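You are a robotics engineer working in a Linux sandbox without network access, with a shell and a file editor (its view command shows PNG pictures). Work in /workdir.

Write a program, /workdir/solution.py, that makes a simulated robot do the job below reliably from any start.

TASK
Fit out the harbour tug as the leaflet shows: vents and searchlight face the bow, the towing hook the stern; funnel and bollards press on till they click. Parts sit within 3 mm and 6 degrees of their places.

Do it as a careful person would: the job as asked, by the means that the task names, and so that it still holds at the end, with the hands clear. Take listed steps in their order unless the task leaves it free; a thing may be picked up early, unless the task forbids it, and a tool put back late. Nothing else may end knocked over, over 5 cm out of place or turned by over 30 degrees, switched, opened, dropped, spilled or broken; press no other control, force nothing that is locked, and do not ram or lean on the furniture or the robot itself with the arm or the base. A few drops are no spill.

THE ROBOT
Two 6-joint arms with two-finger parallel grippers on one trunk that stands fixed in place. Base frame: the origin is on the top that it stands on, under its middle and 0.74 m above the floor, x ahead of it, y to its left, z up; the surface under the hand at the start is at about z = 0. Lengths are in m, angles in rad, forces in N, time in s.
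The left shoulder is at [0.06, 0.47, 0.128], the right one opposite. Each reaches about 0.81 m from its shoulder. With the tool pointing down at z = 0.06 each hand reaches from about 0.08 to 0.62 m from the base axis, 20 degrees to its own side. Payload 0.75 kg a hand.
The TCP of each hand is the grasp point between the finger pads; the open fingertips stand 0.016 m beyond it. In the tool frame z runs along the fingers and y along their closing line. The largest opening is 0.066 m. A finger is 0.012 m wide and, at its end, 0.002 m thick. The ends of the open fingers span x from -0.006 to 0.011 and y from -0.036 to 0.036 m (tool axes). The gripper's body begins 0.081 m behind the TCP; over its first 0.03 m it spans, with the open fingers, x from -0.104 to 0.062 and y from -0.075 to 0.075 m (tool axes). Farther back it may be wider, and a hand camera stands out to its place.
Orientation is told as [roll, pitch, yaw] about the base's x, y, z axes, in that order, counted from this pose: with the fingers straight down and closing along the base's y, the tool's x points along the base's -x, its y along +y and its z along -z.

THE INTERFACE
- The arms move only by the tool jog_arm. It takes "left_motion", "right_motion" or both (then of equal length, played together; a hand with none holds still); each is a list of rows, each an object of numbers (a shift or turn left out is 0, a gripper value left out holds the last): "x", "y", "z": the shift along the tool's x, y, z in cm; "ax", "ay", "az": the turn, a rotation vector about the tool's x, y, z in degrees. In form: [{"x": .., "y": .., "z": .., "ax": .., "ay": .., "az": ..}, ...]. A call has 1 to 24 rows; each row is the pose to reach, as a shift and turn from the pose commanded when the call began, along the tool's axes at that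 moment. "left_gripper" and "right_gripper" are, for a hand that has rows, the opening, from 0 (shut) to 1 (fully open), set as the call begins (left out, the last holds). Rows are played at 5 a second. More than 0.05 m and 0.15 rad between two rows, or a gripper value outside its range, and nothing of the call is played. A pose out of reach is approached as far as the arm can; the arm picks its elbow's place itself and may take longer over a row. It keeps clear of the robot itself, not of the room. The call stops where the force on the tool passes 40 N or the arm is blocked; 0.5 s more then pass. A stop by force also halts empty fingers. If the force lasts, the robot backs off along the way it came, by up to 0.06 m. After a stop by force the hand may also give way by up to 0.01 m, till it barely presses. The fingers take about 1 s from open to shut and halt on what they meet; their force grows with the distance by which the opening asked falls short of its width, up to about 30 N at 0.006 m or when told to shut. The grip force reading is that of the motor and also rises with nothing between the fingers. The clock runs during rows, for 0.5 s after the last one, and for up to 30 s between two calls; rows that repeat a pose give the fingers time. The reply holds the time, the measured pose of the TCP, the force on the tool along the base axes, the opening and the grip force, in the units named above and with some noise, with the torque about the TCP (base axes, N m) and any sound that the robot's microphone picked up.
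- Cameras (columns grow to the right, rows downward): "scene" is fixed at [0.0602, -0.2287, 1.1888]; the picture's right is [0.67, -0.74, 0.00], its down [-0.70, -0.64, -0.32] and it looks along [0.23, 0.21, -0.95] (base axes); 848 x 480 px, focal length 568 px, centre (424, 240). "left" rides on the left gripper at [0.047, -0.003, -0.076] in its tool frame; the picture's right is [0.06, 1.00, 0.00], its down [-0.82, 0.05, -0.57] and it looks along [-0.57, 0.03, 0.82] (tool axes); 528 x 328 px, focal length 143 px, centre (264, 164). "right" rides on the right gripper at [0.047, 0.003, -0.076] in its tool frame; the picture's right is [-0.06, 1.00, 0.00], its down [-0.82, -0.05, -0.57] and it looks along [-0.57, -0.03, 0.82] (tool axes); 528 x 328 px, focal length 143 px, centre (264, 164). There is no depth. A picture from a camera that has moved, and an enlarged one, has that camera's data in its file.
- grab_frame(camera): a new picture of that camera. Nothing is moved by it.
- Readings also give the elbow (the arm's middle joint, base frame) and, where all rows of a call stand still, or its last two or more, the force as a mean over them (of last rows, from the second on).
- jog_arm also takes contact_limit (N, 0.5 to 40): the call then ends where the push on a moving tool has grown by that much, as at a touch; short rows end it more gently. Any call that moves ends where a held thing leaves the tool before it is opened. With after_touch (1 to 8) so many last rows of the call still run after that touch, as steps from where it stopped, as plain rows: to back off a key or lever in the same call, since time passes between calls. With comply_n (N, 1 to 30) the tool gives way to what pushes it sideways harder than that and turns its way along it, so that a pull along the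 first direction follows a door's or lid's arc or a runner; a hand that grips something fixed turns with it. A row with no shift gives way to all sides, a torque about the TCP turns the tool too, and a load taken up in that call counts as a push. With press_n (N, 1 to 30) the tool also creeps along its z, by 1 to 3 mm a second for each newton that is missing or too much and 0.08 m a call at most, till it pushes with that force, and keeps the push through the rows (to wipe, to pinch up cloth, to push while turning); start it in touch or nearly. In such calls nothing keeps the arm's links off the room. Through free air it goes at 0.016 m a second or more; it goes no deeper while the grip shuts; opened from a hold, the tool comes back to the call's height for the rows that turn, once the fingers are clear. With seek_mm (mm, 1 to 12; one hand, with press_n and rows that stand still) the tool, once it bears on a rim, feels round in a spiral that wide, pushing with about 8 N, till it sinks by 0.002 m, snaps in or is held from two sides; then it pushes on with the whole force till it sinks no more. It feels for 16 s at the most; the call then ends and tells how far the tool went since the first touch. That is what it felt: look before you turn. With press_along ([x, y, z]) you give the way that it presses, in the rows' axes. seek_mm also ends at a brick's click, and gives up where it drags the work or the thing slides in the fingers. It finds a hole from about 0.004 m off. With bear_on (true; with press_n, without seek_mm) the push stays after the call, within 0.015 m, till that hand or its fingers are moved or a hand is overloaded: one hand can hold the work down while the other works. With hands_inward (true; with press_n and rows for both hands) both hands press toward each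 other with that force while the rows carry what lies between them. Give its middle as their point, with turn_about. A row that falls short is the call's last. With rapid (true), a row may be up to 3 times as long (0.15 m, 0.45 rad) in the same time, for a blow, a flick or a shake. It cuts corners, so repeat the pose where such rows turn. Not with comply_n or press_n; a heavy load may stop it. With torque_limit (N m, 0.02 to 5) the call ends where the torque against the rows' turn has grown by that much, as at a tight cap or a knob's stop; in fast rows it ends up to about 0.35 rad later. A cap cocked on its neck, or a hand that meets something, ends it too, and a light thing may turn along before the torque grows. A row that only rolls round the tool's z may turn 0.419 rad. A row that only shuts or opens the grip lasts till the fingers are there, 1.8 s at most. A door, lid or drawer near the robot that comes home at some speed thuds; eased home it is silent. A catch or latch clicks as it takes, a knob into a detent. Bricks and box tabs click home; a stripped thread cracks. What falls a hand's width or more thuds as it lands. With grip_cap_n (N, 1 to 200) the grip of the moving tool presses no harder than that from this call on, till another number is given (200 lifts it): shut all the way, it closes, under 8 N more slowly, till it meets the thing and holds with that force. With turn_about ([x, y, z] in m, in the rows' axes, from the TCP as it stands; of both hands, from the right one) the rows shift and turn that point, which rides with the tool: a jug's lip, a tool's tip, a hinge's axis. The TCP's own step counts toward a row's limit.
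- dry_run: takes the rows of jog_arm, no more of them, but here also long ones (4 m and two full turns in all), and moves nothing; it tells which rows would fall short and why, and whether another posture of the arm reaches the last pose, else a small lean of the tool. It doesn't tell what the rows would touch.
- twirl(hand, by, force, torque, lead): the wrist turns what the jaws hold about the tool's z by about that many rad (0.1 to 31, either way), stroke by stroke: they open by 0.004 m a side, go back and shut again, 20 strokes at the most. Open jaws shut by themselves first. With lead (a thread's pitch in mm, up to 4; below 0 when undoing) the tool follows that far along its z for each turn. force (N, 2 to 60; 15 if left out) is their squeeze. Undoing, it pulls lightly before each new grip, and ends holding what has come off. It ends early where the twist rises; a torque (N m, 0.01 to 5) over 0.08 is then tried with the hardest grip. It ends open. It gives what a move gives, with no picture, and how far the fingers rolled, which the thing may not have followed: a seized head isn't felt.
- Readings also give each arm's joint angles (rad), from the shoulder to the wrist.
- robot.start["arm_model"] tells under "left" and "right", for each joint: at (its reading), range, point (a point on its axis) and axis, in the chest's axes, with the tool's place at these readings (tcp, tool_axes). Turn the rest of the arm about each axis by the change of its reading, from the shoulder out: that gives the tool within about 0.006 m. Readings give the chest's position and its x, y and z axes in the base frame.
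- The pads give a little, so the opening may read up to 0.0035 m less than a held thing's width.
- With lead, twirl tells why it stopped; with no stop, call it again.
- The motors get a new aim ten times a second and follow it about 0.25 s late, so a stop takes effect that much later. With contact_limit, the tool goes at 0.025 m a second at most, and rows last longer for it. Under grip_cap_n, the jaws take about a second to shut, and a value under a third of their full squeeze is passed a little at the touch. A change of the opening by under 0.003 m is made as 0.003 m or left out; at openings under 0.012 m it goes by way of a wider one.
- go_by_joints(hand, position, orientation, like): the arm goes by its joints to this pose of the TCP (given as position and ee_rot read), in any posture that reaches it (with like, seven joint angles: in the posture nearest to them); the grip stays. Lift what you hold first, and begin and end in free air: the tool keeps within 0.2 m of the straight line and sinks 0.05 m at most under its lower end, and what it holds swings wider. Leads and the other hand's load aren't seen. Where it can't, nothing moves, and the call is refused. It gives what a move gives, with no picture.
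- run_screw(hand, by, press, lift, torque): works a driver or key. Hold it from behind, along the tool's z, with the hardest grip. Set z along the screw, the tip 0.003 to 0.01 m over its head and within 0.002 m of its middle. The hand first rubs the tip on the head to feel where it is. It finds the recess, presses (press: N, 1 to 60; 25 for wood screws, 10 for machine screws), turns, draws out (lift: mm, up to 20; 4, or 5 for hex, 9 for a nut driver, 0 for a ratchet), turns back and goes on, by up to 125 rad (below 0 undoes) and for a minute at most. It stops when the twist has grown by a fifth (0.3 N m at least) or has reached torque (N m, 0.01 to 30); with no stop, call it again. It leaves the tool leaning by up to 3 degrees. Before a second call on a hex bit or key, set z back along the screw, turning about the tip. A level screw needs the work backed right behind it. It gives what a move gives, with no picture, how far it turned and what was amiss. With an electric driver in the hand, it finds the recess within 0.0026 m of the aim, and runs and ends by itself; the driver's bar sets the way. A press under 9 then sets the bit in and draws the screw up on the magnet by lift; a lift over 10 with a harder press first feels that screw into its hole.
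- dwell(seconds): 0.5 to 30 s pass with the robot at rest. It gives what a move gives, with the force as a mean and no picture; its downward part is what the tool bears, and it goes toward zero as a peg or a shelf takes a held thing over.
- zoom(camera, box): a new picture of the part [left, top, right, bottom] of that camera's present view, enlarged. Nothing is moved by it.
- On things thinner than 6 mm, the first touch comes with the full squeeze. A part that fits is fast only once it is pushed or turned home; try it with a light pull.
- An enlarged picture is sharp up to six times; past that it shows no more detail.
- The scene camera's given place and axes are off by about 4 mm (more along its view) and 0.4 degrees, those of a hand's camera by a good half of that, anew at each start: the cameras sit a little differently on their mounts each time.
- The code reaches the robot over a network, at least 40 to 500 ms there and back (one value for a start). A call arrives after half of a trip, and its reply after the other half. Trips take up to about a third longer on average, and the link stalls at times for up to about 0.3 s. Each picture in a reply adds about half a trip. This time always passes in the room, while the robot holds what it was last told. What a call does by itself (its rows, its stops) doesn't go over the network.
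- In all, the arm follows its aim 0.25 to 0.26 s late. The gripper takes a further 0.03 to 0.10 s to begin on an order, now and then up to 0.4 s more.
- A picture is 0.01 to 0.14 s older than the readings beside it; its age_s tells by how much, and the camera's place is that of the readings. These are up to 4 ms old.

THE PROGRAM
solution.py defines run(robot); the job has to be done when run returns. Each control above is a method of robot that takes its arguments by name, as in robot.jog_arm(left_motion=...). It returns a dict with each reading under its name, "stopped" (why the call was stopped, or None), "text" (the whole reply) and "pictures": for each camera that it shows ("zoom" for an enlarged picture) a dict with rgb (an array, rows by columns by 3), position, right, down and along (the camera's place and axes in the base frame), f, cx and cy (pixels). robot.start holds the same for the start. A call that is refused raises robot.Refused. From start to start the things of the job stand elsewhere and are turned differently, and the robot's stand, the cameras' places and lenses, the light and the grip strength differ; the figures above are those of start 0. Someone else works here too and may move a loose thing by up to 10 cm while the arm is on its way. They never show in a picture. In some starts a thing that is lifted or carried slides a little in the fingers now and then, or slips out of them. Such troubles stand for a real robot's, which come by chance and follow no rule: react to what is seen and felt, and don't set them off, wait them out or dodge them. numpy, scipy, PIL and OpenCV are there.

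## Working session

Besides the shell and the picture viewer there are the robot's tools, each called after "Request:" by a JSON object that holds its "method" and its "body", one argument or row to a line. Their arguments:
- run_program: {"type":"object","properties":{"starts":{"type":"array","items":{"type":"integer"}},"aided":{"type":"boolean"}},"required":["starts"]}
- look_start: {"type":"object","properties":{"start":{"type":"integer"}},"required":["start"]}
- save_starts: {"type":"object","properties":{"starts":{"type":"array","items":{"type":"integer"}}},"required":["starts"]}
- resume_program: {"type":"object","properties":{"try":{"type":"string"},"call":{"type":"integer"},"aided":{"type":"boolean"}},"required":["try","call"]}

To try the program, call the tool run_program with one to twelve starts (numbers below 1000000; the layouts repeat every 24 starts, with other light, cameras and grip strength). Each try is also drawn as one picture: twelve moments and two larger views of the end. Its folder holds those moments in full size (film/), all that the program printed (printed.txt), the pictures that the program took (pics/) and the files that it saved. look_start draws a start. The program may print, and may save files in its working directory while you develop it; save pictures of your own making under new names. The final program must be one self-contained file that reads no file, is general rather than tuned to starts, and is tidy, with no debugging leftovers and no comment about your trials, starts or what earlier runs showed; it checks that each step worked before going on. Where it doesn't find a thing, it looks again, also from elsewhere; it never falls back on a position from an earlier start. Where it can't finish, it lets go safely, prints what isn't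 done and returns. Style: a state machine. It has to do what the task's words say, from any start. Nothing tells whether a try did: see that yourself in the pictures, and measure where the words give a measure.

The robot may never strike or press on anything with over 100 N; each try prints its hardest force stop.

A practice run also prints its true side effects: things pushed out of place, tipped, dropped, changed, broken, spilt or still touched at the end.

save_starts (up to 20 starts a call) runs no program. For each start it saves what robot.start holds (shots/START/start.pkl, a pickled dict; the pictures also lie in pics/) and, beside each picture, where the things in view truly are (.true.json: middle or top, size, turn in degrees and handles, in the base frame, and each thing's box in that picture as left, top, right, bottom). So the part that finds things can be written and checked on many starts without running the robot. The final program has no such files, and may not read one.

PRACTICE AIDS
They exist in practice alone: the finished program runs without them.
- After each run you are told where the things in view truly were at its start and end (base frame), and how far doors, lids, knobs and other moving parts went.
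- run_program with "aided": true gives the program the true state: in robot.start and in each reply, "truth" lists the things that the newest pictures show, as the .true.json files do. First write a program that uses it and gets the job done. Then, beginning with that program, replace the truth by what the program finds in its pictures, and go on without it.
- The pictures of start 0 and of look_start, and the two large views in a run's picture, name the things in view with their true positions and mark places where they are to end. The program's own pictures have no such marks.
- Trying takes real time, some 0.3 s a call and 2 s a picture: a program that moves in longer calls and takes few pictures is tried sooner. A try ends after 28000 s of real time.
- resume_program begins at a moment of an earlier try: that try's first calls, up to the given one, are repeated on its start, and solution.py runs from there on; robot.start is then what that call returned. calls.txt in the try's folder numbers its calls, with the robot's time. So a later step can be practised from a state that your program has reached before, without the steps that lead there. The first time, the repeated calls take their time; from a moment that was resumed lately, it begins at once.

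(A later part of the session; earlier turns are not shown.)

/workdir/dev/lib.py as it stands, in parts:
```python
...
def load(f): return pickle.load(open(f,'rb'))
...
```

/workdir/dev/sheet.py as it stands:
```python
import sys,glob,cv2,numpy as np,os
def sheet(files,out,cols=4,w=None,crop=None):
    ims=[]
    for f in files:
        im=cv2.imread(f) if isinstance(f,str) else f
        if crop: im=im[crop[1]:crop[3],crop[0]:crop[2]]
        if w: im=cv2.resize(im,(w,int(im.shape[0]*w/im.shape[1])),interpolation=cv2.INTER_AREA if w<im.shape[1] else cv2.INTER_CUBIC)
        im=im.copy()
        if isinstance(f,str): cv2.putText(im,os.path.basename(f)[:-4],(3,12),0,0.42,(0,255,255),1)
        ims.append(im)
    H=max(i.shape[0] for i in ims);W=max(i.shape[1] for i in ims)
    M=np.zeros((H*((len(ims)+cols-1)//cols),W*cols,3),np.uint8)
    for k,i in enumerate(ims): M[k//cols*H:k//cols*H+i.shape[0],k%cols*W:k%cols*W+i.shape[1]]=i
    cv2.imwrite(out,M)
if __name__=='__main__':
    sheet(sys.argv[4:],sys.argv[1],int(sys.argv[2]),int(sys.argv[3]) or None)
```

View /workdir/start0/pics/000_scene.png

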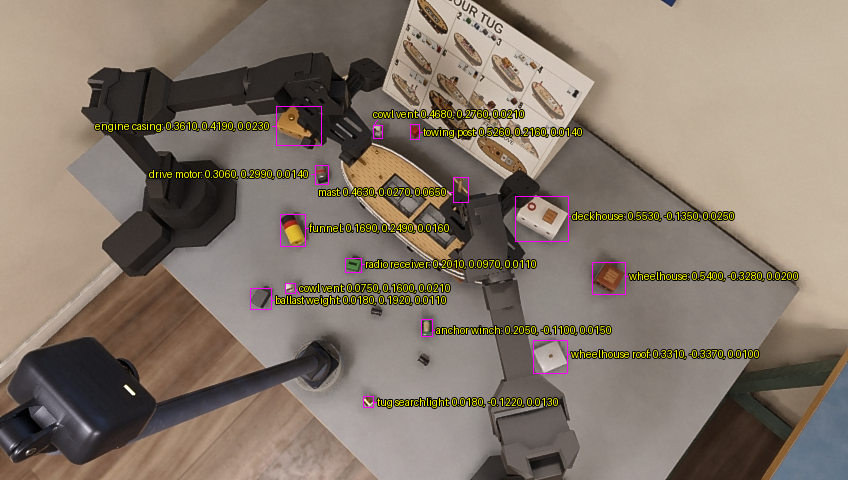

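View /workdir/t1.png

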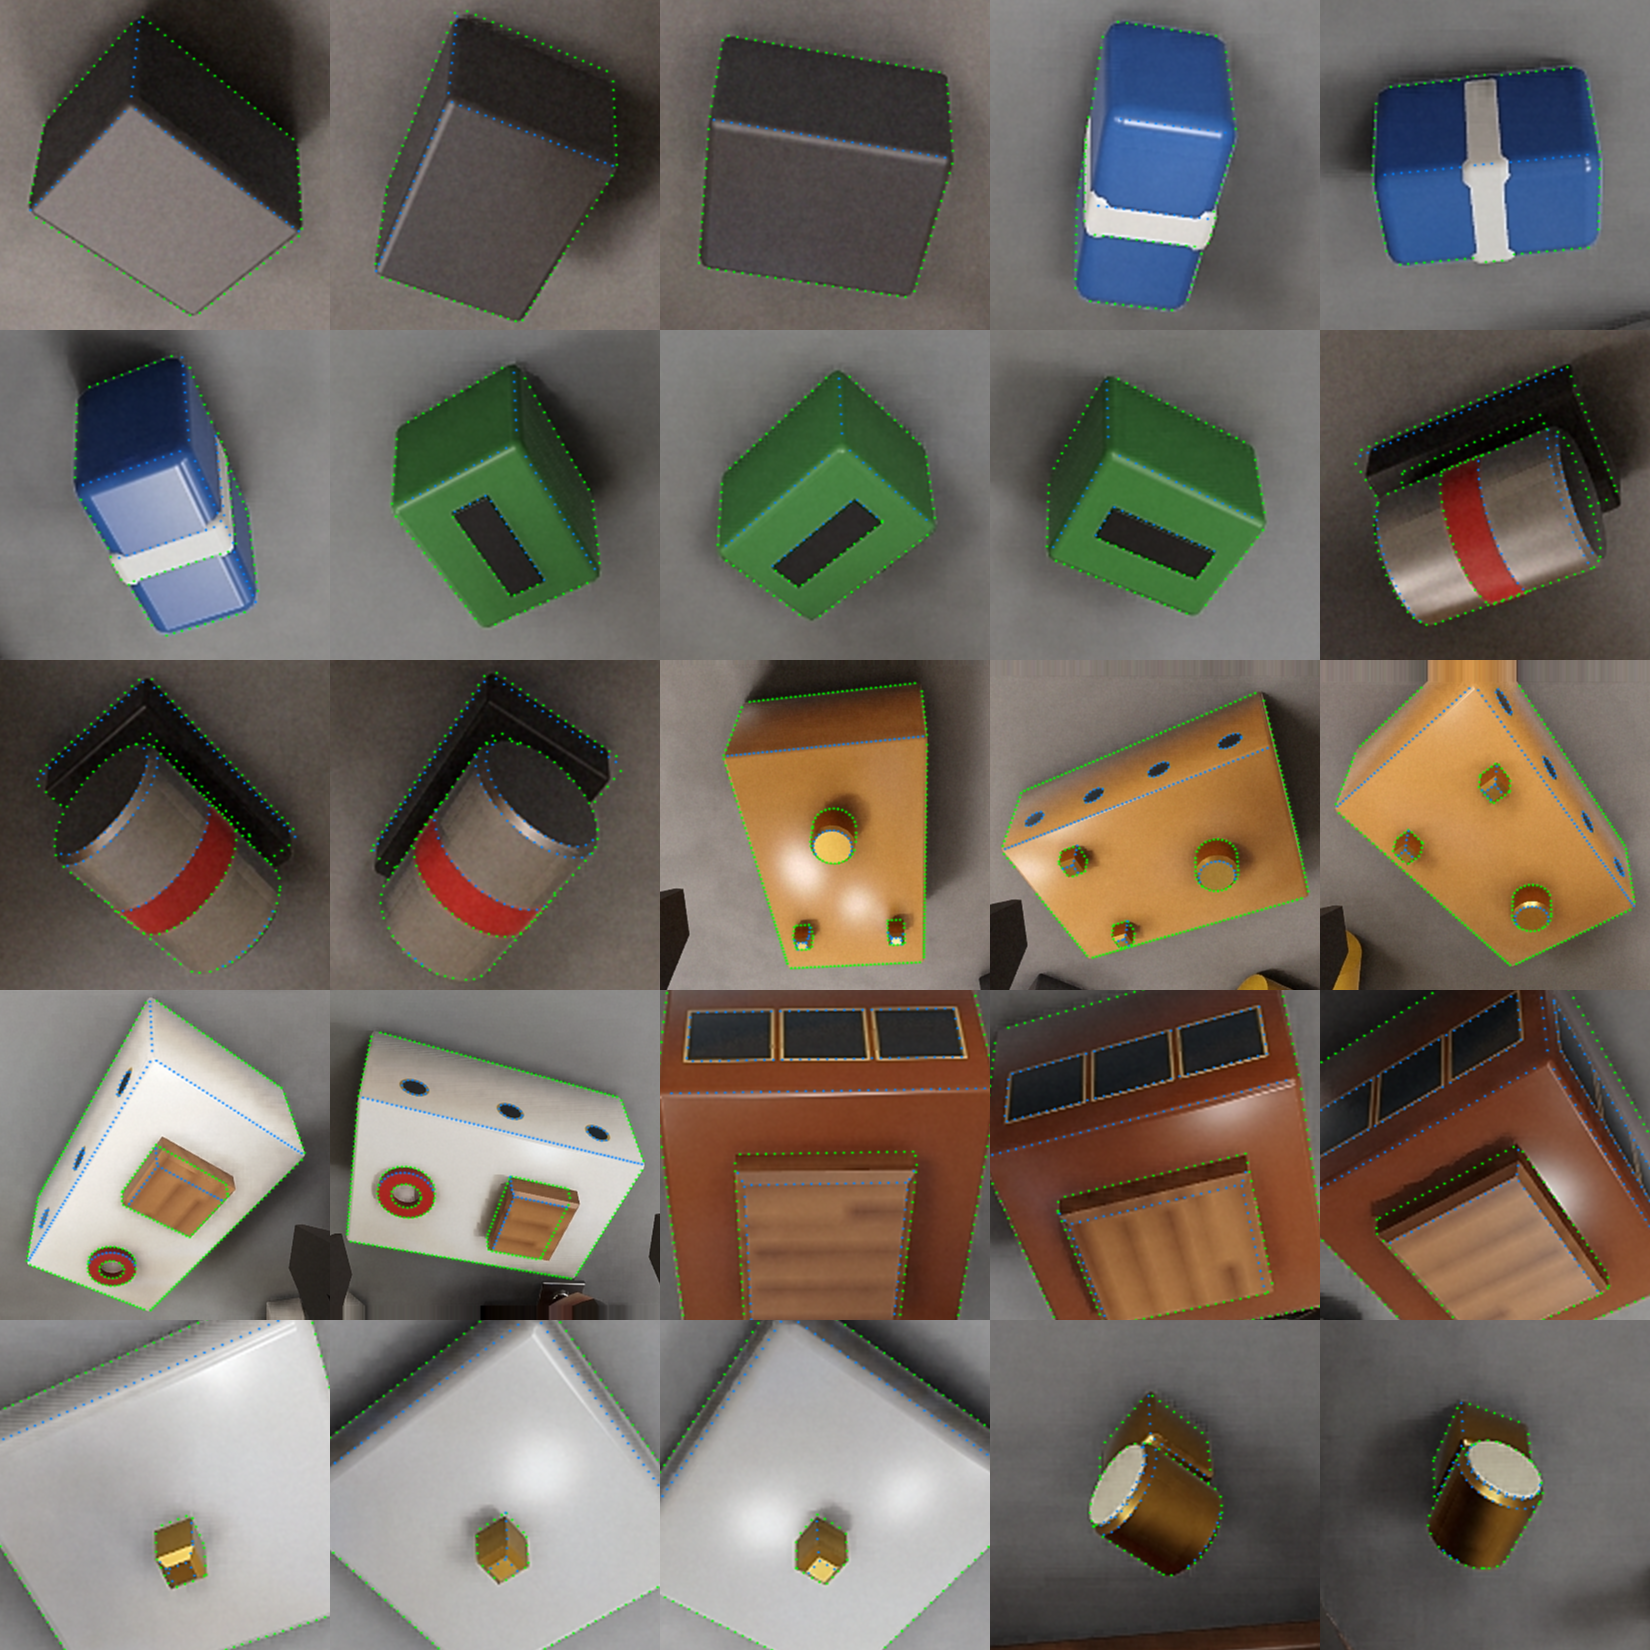

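View /workdir/t2.png

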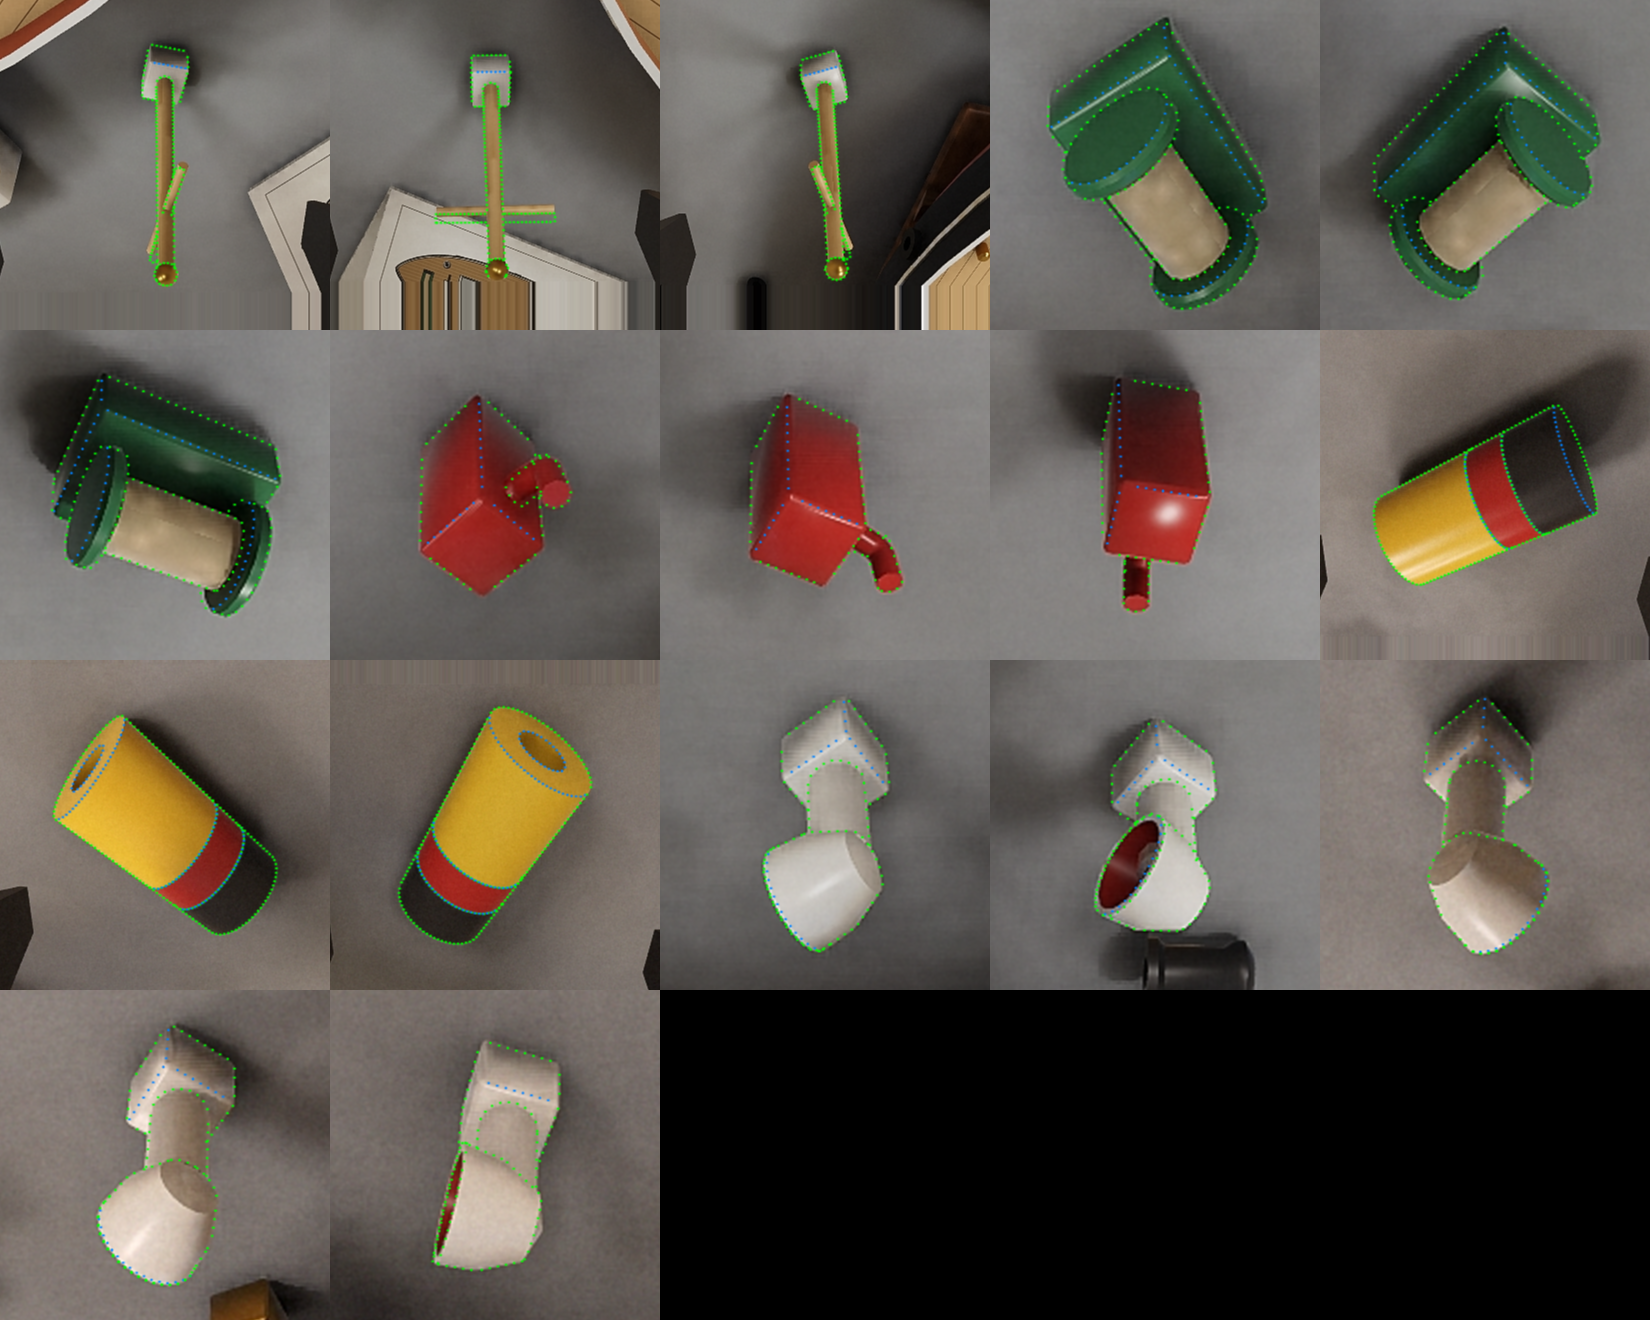

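View /workdir/t_leaf.png

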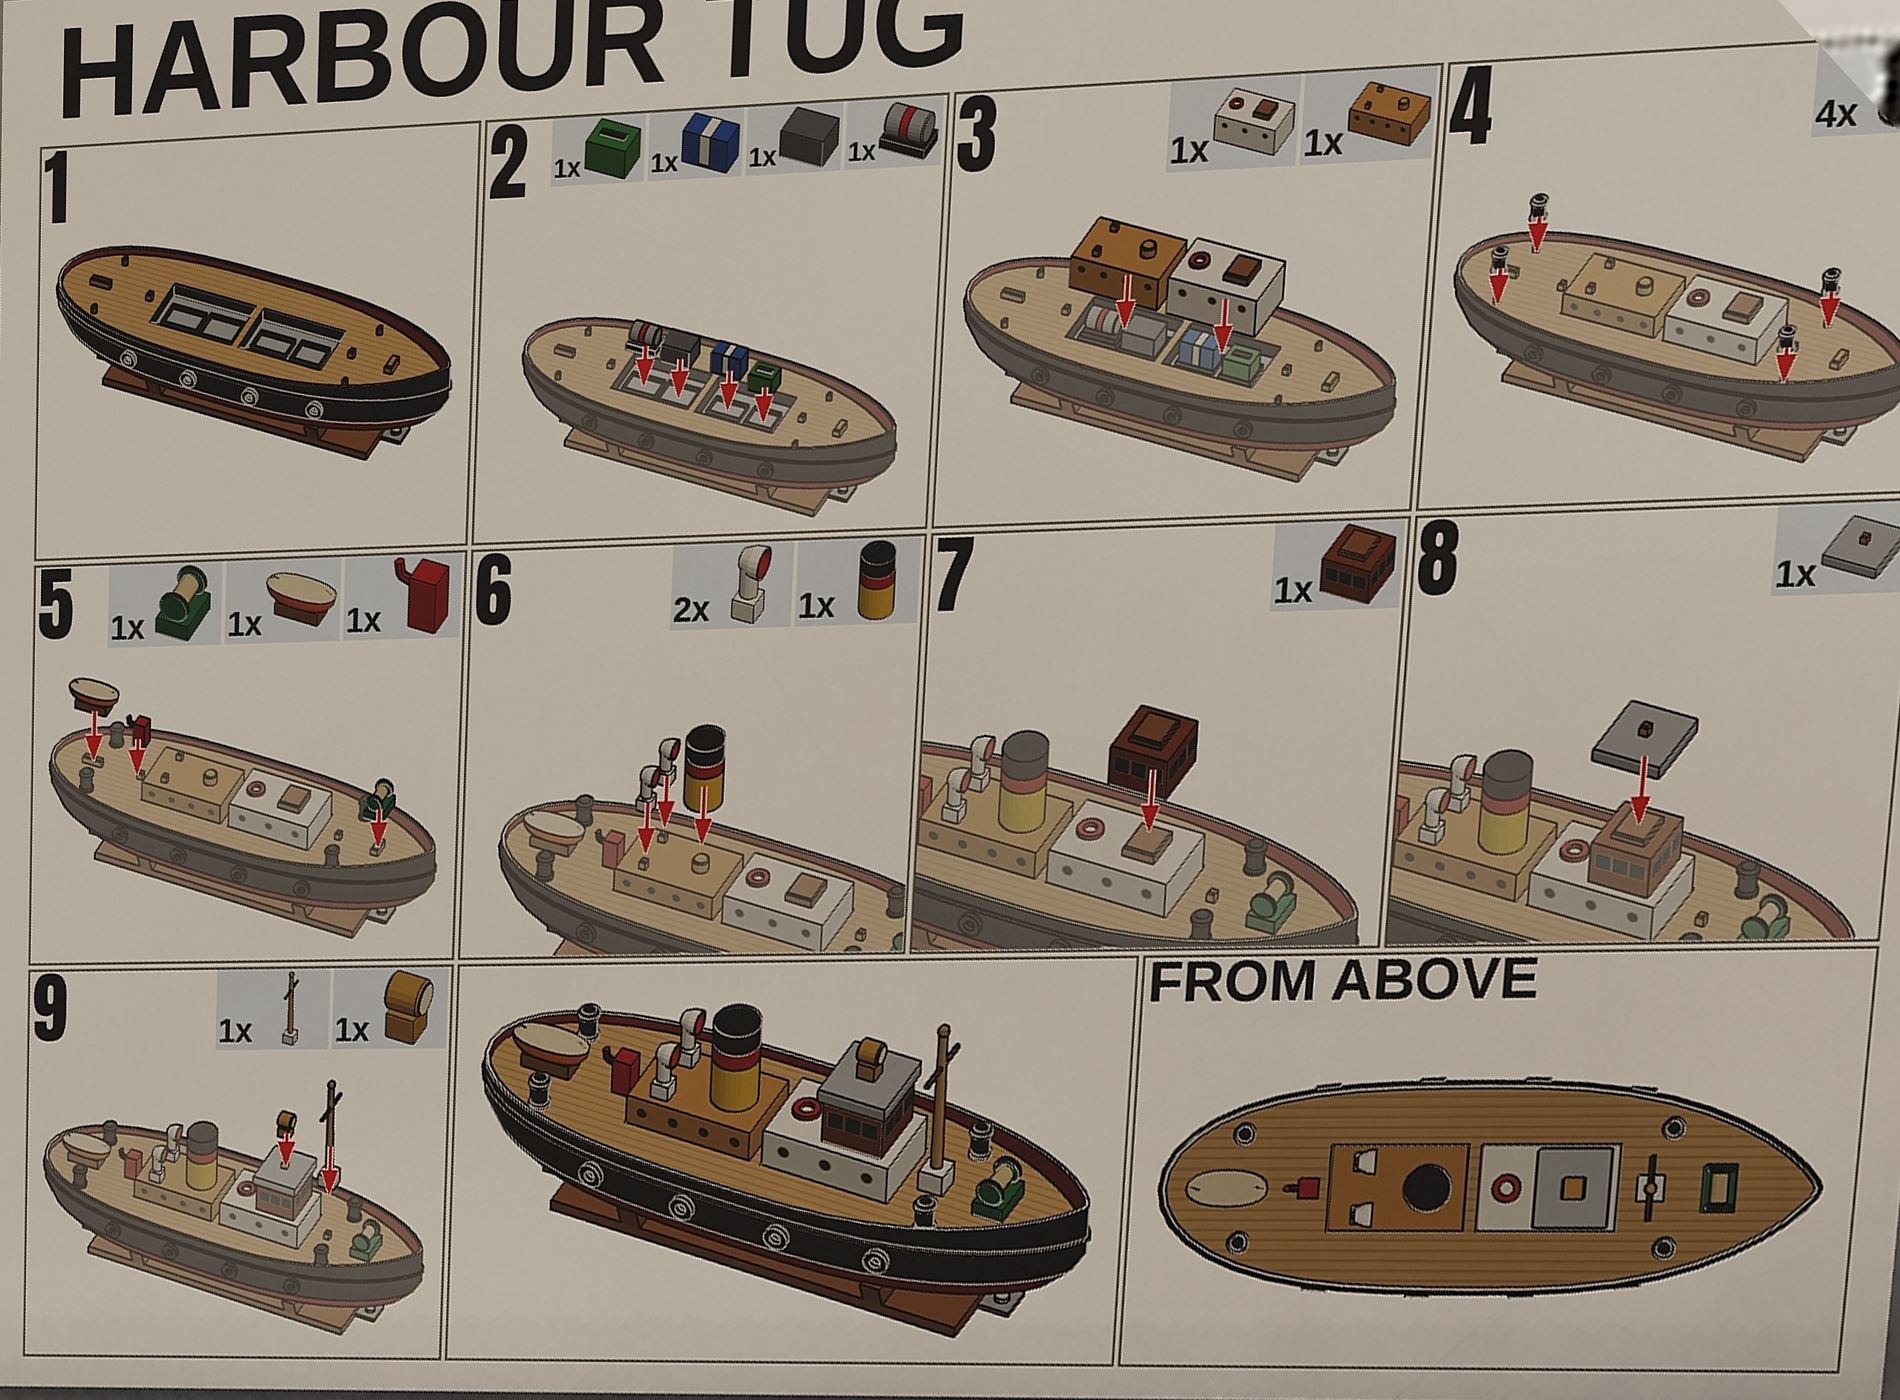

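```bash
cd /workdir && ls runs/*/ && ls runs/006_start7/d/*.png | xargs -n1 basename | tr '\n' ' '; ls runs/005_start11/d/*.png | xargs -n1 basename | tr '\n' ' '; cat shots/0/pics/000_scene.true.json | head -c 1200; cat solution.py | tail -22
```

```text
runs/002_start0/:
calls.txt
film
film.png
pics
printed.txt
solution.py

runs/003_start0/:
calls.txt
film
film.png
pics
printed.txt
solution.py

runs/004_start7/:
calls.txt
d
film
film.png
pics
printed.txt
solution.py

runs/005_start11/:
calls.txt
d
film
film.png
pics
printed.txt
solution.py

runs/006_start7/:
calls.txt
d
film
film.png
pics
printed.txt
solution.py

runs/007_start0/:
calls.txt
d
film
film.png
pics
printed.txt
solution.py

runs/008_start1/:
calls.txt
d
film
film.png
log.pkl
pics
printed.txt
solution.py

runs/008_start3/:
calls.txt
d
film
film.png
log.pkl
pics
printed.txt
solution.py

runs/009_start1/:
calls.txt
film
film.png
pics
printed.txt
solution.py
left00.png left01.png left02.png left03.png left04.png left05.png left06.png left07.png left08.png left09.png left10.png left11.png left12.png left13.png left14.png left15.png left16.png left17.png left18.png left19.png left20.png left21.png left22.png left23.png left24.png left25.png left26.png left27.png left28.png left29.png right00.png right01.png right02.png right03.png right04.png right05.png right06.png right07.png right08.png right09.png right10.png right11.png right12.png right13.png right14.png right15.png right16.png right17.png right18.png right19.png right20.png right21.png right22.png right23.png right24.png right25.png right26.png right27.png right28.png right29.png scene.png scenez.png anchor_winch12_0.png anchor_winch12_1.png anchor_winch12_2.png ballast_weight0_0.png ballast_weight0_1.png ballast_weight0_2.png battery_pack2_0.png battery_pack2_1.png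 battery_pack2_2.png cowl_vent5_0.png cowl_vent5_1.png cowl_vent5_2.png cowl_vent6_0.png cowl_vent6_1.png cowl_vent6_2.png deckhouse7_0.png deckhouse7_1.png deckhouse7_2.png drive_motor1_0.png drive_motor1_1.png drive_motor1_2.png engine_casing4_0.png engine_casing4_1.png engine_casing4_2.png funnel15_0.png funnel15_1.png funnel15_2.png lifeboat14_0.png mast11_0.png mast11_1.png mast11_2.png radio_receiver3_0.png radio_receiver3_1.png radio_receiver3_2.png scene.png towing_post13_0.png towing_post13_1.png towing_post13_2.png tug_searchlight10_0.png tug_searchlight10_1.png tug_searchlight10_2.png wheelhouse8_0.png wheelhouse8_1.png wheelhouse8_2.png wheelhouse_roof9_0.png wheelhouse_roof9_1.png wheelhouse_roof9_2.png {"time_s": 0.0, "things": [{"name": "ballast weight", "centre": [0.018, 0.192, 0.011], "size": [0.034, 0.026, 0.022], "yaw": -165.0, "tilt": 0, "foot_top_z": [0.0, 0.022], "box": [250, 288, 271, 309]}, {"name": "drive motor", "centre": [0.306, 0.299, 0.014], "size": [0.035, 0.022, 0.028], "yaw": -124.0, "tilt": 0, "foot_top_z": [0.0, 0.028], "box": [315, 165, 328, 184]}, {"name": "battery pack", "centre": [0.329, -0.242, 0.013], "size": [0.035, 0.019, 0.026], "yaw": 24.0, "tilt": 0, "foot_top_z": [0.0, 0.026]}, {"name": "radio receiver", "centre": [0.201, 0.097, 0.011], "size": [0.028, 0.022, 0.021], "yaw": -62.0, "tilt": 0, "foot_top_z": [0.0, 0.021], "box": [345, 258, 361, 272]}, {"name": "engine casing", "centre": [0.361, 0.419, 0.023], "size": [0.092, 0.058, 0.046], "yaw": 109.0, "tilt": 0, "foot_top_z": [0.0, 0.046], "box": [276, 106, 321, 145]}, {"name": "cowl vent", "centre": [0.075, 0.16, 0.021], "size": [0.015, 0.017, 0.042], "yaw": -115.0, "tilt": 0, "foot_top_z": [0.0, 0.043], "box": [285, 283, 295, 293]}, {"name": "cowl vent", "centre": [0.468, 0.276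, 0.021], "size": [0.015, 0.017, 0.042], "yaw": -164.0, "tilt": 0, "foot_top_z": [0.0, 0.043], "box": [373, 125, 382, 138]    x=X(robot); h='left'
    x.go('right',[0.2,-0.5,0.3],R_of([0,0,0]))
    x.go(h,[0.3,0.15,0.22],R_of([0,0,0])); qc=ik(h,*x.cmd[h])
    def test(name,d,n,**k):
        nonlocal qc
        L=[];Q=[]; t=x.r['time']
        for i in range(n):
            qc=qc+d; x.line(h,*fk(h,qc),**k); q=ik(h,*x.pose(h)); L.append(qc-q); Q.append(q)
        L=np.array(L[2:])*1000
        print(name,'lead',L.mean(0).round(1),'sd',L.std(0).round(1),'dq',np.abs(np.diff(Q,axis=0)*1000).mean(0).round(1),round((x.r['time']-t)/n,2))
    test('pre',.015,4)
    test('tiny',1e-5,10)
    test('step',.008,10)
    test('back',-.02,6)
    test('slow',-.008,10,step=.0008)
    test('pre',.02,4)
    test('hold',.008,10,hold=4)
    test('back',-.02,6)
    test('contact',-.008,10,contact_limit=30)
    test('small',-.001,12)
    test('smaller',-.0003,12)
    test('zero',0,6,hold=4)
```

```bash
cd /workdir && python3 dev/sheet.py t1.png 3 620 runs/006_start7/d/left0[0-5].png runs/006_start7/d/right1[0-5].png; cat runs/006_start7/solution.py | tail -32
```

```text
        if n+hold>24:
            s.line(h,(p0+p1)/2,R0@Rot.from_rotvec(w/2).as_matrix(),step,ang,grip); return s.line(h,p1,R1,step,ang,grip,hold,**k)
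        rows=[dict(zip(['x','y','z','ax','ay','az'],[float(v) for v in list(d*100*i/n)+list(np.degrees(w)*i/n)])) for i in list(range(1,n+1))+[n]*hold]
        a={h+'_motion':rows}; a.update(k)
        if grip is not None: a[h+'_gripper']=grip
        s.r=s.robot.jog_arm(**a); s.cmd[h]=(p1,R1)
        if s.r['stopped']: print('STOP',s.r['stopped'])
    def snap(s,cam,name,box=None):
        r=s.robot.grab_frame(camera=cam) if box is None else s.robot.zoom(camera=cam,box=[float(v) for v in box])
        pic=list(r['pictures'].values())[0]; d=dict(pic); d['cam']=cam; d['read']={k:v for k,v in s.r.items() if k not in('pictures','text','truth')}; d['truth']=r.get('truth')
        os.makedirs('d',exist_ok=True); pickle.dump(d,open(f'd/{name}.pkl','wb')); cv2.imwrite(f'd/{name}.png',pic['rgb'][...,::-1]); return pic
HOME={'left':([0.2,0.62,0.3],R_of([0,0,0.5])),'right':([0.2,-0.62,0.3],R_of([0,0,-0.5]))}
def run(robot):
    x=X(robot); rng=np.random.default_rng(1)
    for h in HOME: x.go(h,*HOME[h])
    S=x.snap('scene','scene')
    x.snap('scene','scenez',[270,100,480,320])
    for h in HOME:
        k=0
        while k<30:
            sg=1 if h=='left' else -1
            look=np.array([0.28+rng.uniform(-.03,.03),0.04+sg*rng.uniform(-.02,.15),0.09])
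            az0=np.arctan2(look[1]-SH[h][1],look[0]-SH[h][0])
            R=R_of([rng.uniform(-.4,.4),rng.uniform(-.5,.5),az0+rng.uniform(-2.5,2.5)])
            p=look-R@(CAMP[h]+np.array([-0.15,0,0.99])*rng.uniform(.19,.3))
            if p[2]<0.18 or p[0]>0.40 or p[0]<0.12 or margin(ik(h,p,R))<0.08: continue
            try: x.go(h,p+[0,0,0.03],R)
            except Exception as e: print(e); continue
            x.line(h,p+rng.uniform(-.02,.02,3),R)
            x.line(h,p,R,hold=2)
            x.snap(h,f'{h}{k:02d}',[264-150,0,264+150,186]); k+=1
        x.go(h,*HOME[h])
```

View /workdir/t1.png

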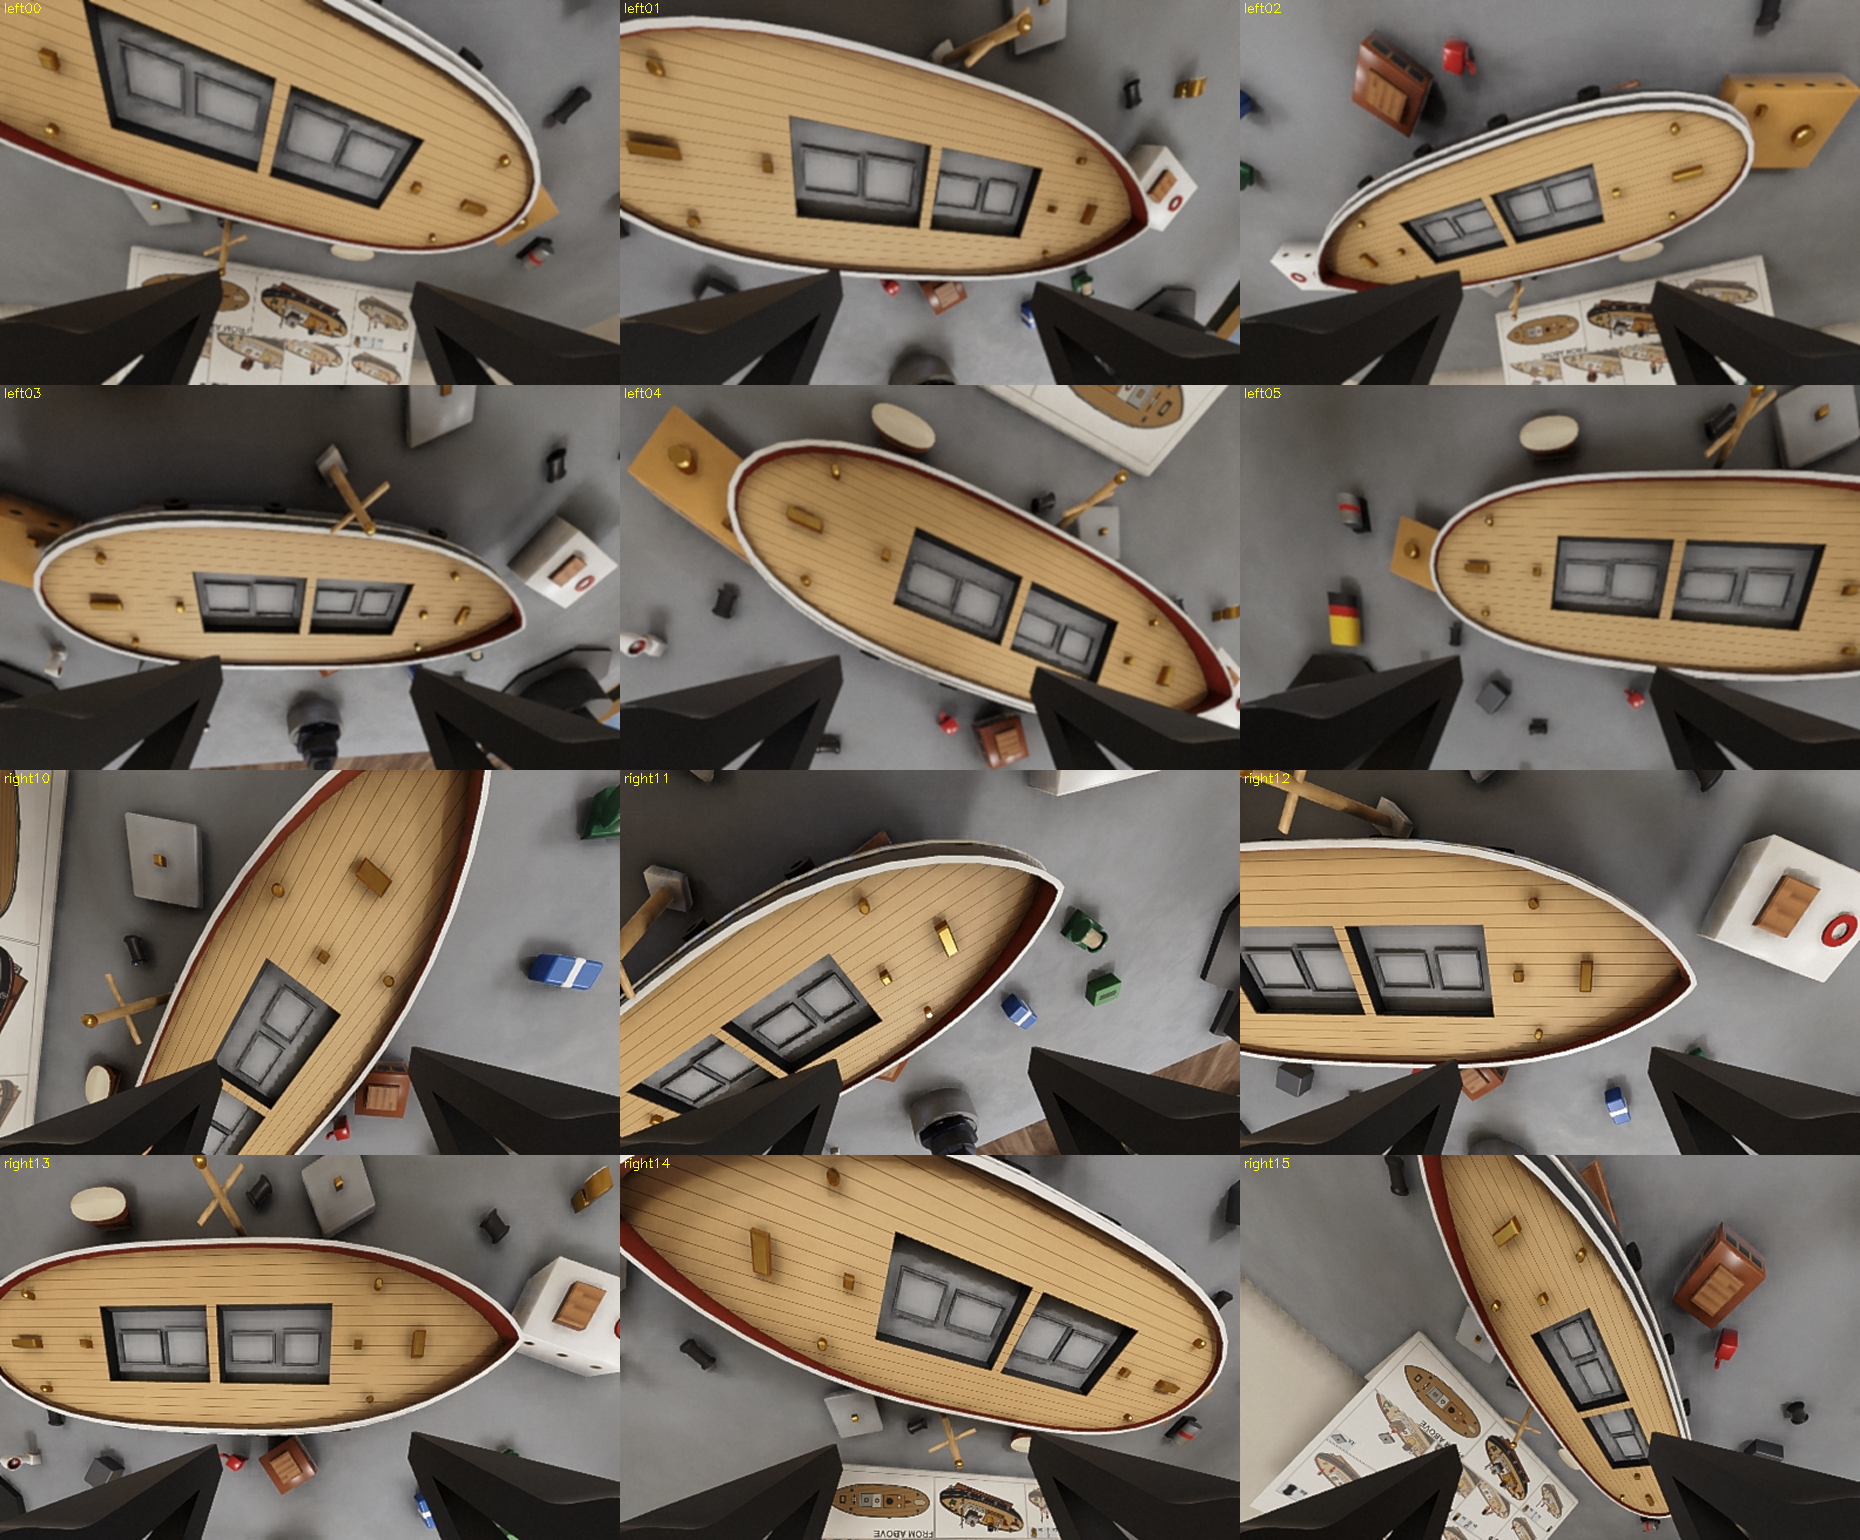

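```bash
cd /workdir && cat runs/009_start1/printed.txt; head -12 runs/009_start1/calls.txt | cut -c1-250; python3 - <<'E'
import pickle
s=pickle.load(open('shots/0/start.pkl','rb'))
for k,v in s.items():
    if k=='pictures':
        print({a:b for a,b in v['left'].items() if a!='rgb'})
    else: print(k,':',str(v)[:900])
d=pickle.load(open('runs/006_start7/d/left03.pkl','rb'))
print({a:b for a,b in d.items() if a not in('rgb','truth')})
E
```

```text
pre lead [ 2.8 -1.5 -2.3  1.1  4.4  3.1] sd [1.  0.3 2.  2.1 1.7 1.2] dq [15.3 14.8 15.5 14.5 14.7 15.5] 1.1
tiny lead [ 2.7 -5.7 -5.5  2.3 -2.9  2.3] sd [0. 0. 0. 0. 0. 0.] dq [0. 0. 0. 0. 0. 0.] 1.09
step lead [ 3.9 -3.6  0.4  3.1  3.8  4.5] sd [1.7 2.2 2.3 1.7 2.1 2.2] dq [7.8 8.3 7.4 8.2 8.1 7.3] 1.09
back lead [ -2.5 -29.6 -15.2  -1.5  -2.8  -2.2] sd [2.1 3.  3.9 1.2 3.2 2.4] dq [19.8 18.9 19.6 19.7 20.1 20.1] 1.12
slow lead [ -1.4 -27.9 -12.2  -3.8  -4.2   1.3] sd [1.4 1.9 2.3 2.1 2.1 2.5] dq [7.7 7.8 8.  7.9 7.9 8.1] 2.96
pre lead [ 2.3 -0.7 -3.   1.8  5.3  0.7] sd [1.1 1.1 1.9 1.9 0.2 0.4] dq [19.5 18.3 19.1 21.  20.6 21.9] 1.12
hold lead [ 3.  -3.1 -2.3  0.9  2.8  2.6] sd [1.2 2.3 1.9 1.5 3.5 0.8] dq [8.3 7.6 8.3 8.3 7.5 7.6] 1.89
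back lead [ -1.3 -24.9 -16.4  -2.4  -6.6  -0.4] sd [1.  1.1 2.  1.2 2.8 2.4] dq [20.3 19.3 19.8 19.8 20.  21.5] 1.13
contact lead [ -2.6 -27.2 -15.9  -3.7  -3.8  -0.6] sd [1.5 1.9 3.2 1.9 2.5 2. ] dq [7.7 8.2 8.1 8.3 7.8 7.5] 1.26
small lead [ -0.9 -26.6 -12.3  -2.9  -3.4  -1.5] sd [1.  1.4 2.  1.2 2.5 1.7] dq [1.5 1.2 2.3 1.1 2.8 1.7] 1.08
smaller lead [ -0.4 -26.8 -10.3  -5.8  -2.7   1. ] sd [0.9 0.7 1.2 0.6 1.9 1.6] dq [0.4 0.6 0.9 0.3 1.5 0.6] 1.12
zero lead [  0.6 -26.8 -11.5  -6.8  -3.    3.9] sd [0. 0. 0. 0. 0. 0.] dq [0. 0. 0. 0. 0. 0.] 1.88
1 1.3 s go_by_joints
2 2.7 s go_by_joints
3 3.7 s jog_arm
4 4.8 s jog_arm
5 5.9 s jog_arm
6 7.1 s jog_arm
7 8.2 s jog_arm
8 9.2 s jog_arm
9 10.3 s jog_arm
10 11.4 s jog_arm
11 12.5 s jog_arm
12 13.6 s jog_arm
stopped : None
text : time: 0.0
left_position: [0.3028, 0.1827, 0.299]
left_ee_rot: [0.008, 0.011, -0.002]
left_force: [0.0, 0.4, -0.6]
left_wrist_torque: [0.04, -0.04, 0.0]
left_grip_width: 0.066
left_finger_force: 0.0
left_joint angles: [0.869, 0.099, 0.0, 1.208, 0.002, 1.848, 0.866]
left_elbow: [0.1182, 0.4021, 0.421]
right_position: [0.3334, -0.114, 0.2537]
right_ee_rot: [-0.01, 0.01, 0.007]
right_force: [-0.1, -0.2, 0.0]
right_wrist_torque: [0.02, 0.0, -0.01]
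right_grip_width: 0.066
right_finger_force: 0.1
right_joint angles: [0.915, 0.351, 0.0, 1.004, 0.003, 1.801, 0.908]
right_elbow: [0.157, -0.3439, 0.3889]
chest position: [-0.0001, -0.0001, 0.128]
chest axes: [[1.0, -0.0002, 0.0], [0.0002, 1.0, 0.0], [0.0, 0.0, 1.0]]
time : 0.0
left_position : [0.3028, 0.1827, 0.299]
left_ee_rot : [0.008, 0.011, -0.002]
left_force : [0.0, 0.4, -0.6]
left_wrist_torque : [0.04, -0.04, 0.0]
left_grip_width : 0.066
left_finger_force : 0.0
left_joint angles : [0.869, 0.099, 0.0, 1.208, 0.002, 1.848, 0.866]
left_elbow : [0.1182, 0.4021, 0.421]
right_position : [0.3334, -0.114, 0.2537]
right_ee_rot : [-0.01, 0.01, 0.007]
right_force : [-0.1, -0.2, 0.0]
right_wrist_torque : [0.02, 0.0, -0.01]
right_grip_width : 0.066
right_finger_force : 0.1
right_joint angles : [0.915, 0.351, 0.0, 1.004, 0.003, 1.801, 0.908]
right_elbow : [0.157, -0.3439, 0.3889]
chest position : [-0.0001, -0.0001, 0.128]
chest axes : [[1.0, -0.0002, 0.0], [0.0002, 1.0, 0.0], [0.0, 0.0, 1.0]]
{'position': array([0.2575, 0.1784, 0.3746]), 'right': array([-0.0569,  0.9983,  0.0095]), 'down': array([0.8224, 0.0414, 0.5674]), 'along': array([ 0.5661,  0.04  , -0.8234]), 'f': 142.6, 'cx': 264.0, 'cy': 164.0, 'age_s': 0.041}
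arm_model : {'left': {'at': [0.86848, 0.10001, 0.0, 1.20812, 0.00262, 1.84795, 0.86586], 'range': [[-3.05433, 3.05433], [-1.81514, 1.22173], [0.0, 0.0], [0.03491, 3.10669], [-3.05433, 3.05433], [-1.8326, 2.19911], [-3.05433, 3.05433]], 'point': [[0.06, 0.47, -0.048], [0.06, 0.47, 0.0], [0.06, 0.47, 0.0], [0.1176, 0.4019, 0.2926], [0.2424, 0.2545, 0.3445], [0.3048, 0.1808, 0.3705], [0.3036, 0.1818, 0.2657]], 'axis': [[0.0, 0.0, -1.0], [0.7633, 0.646, 0.0], [0.0, 0.0, 0.0], [0.7633, 0.646, 0.0], [-0.6239, 0.7371, -0.2596], [0.7637, 0.6455, -0.0025], [0.0113, -0.0095, 0.9999]], 'slides': [False, False, False, False, False, False, False], 'tcp': [0.3026, 0.1827, 0.1707], 'tool_axes': [[-0.9999, 0.0023, 0.0105], [0.0024, 1.0, 0.0095], [-0.0105, 0.0095, -0.9999]]}, 'right': {'at': [0.9149, 0.35133, 0.0, 1.00391, 0.00332, 1.80188, 0.90687], 'range': [[-3.05433, 3.05433], [-1.81514, 1.22173], [0.0, 0.0], [0
{'position': array([0.4241, 0.1145, 0.3203]), 'right': array([ 0.1235, -0.9755,  0.1821]), 'down': array([-0.583 ,  0.0772,  0.8088]), 'along': array([-0.8031, -0.2061, -0.5592]), 'f': 251.0, 'cx': 264.0, 'cy': 288.6, 'age_s': 0.119, 'cam': 'left', 'read': {'stopped': None, 'time': 27.7, 'left_position': [0.357, 0.0949, 0.2667], 'left_ee_rot': [0.215, -0.337, 3.14], 'left_force': [15.1, -13.7, 7.3], 'left_mean force': [17.17, -15.02, 8.91], 'left_wrist_torque': [0.13, 0.2, -0.16], 'left_grip_width': 0.0659, 'left_finger_force': 0.0, 'left_joint angles': [0.744, 0.55, 0.0, 0.688, 0.419, 1.972, -2.211], 'left_elbow': [0.213, 0.3289, 0.3531], 'right_position': [0.2023, -0.6215, 0.2977], 'right_ee_rot': [0.002, 0.009, -0.496], 'right_force': [6.1, -5.0, 4.8], 'right_mean force': [5.69, -4.96, 5.09], 'right_wrist_torque': [-0.16, -0.28, -0.05], 'right_grip_width': 0.0659, 'right_finger_force':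 0.0, 'right_joint angles': [-0.815, -0.464, 0.0, 1.784, -0.002, 1.831, -0.321], 'right_elbow': [0.0053, -0.4109, 0.4229], "left joints allow a turn about the tool's z of": [0.698, -5.236], 'chest position': [-0.0, -0.0001, 0.1278], 'chest axes': [[1.0, 0.0, 0.0], [0.0, 1.0, 0.0], [0.0, 0.0, 1.0]]}}
```

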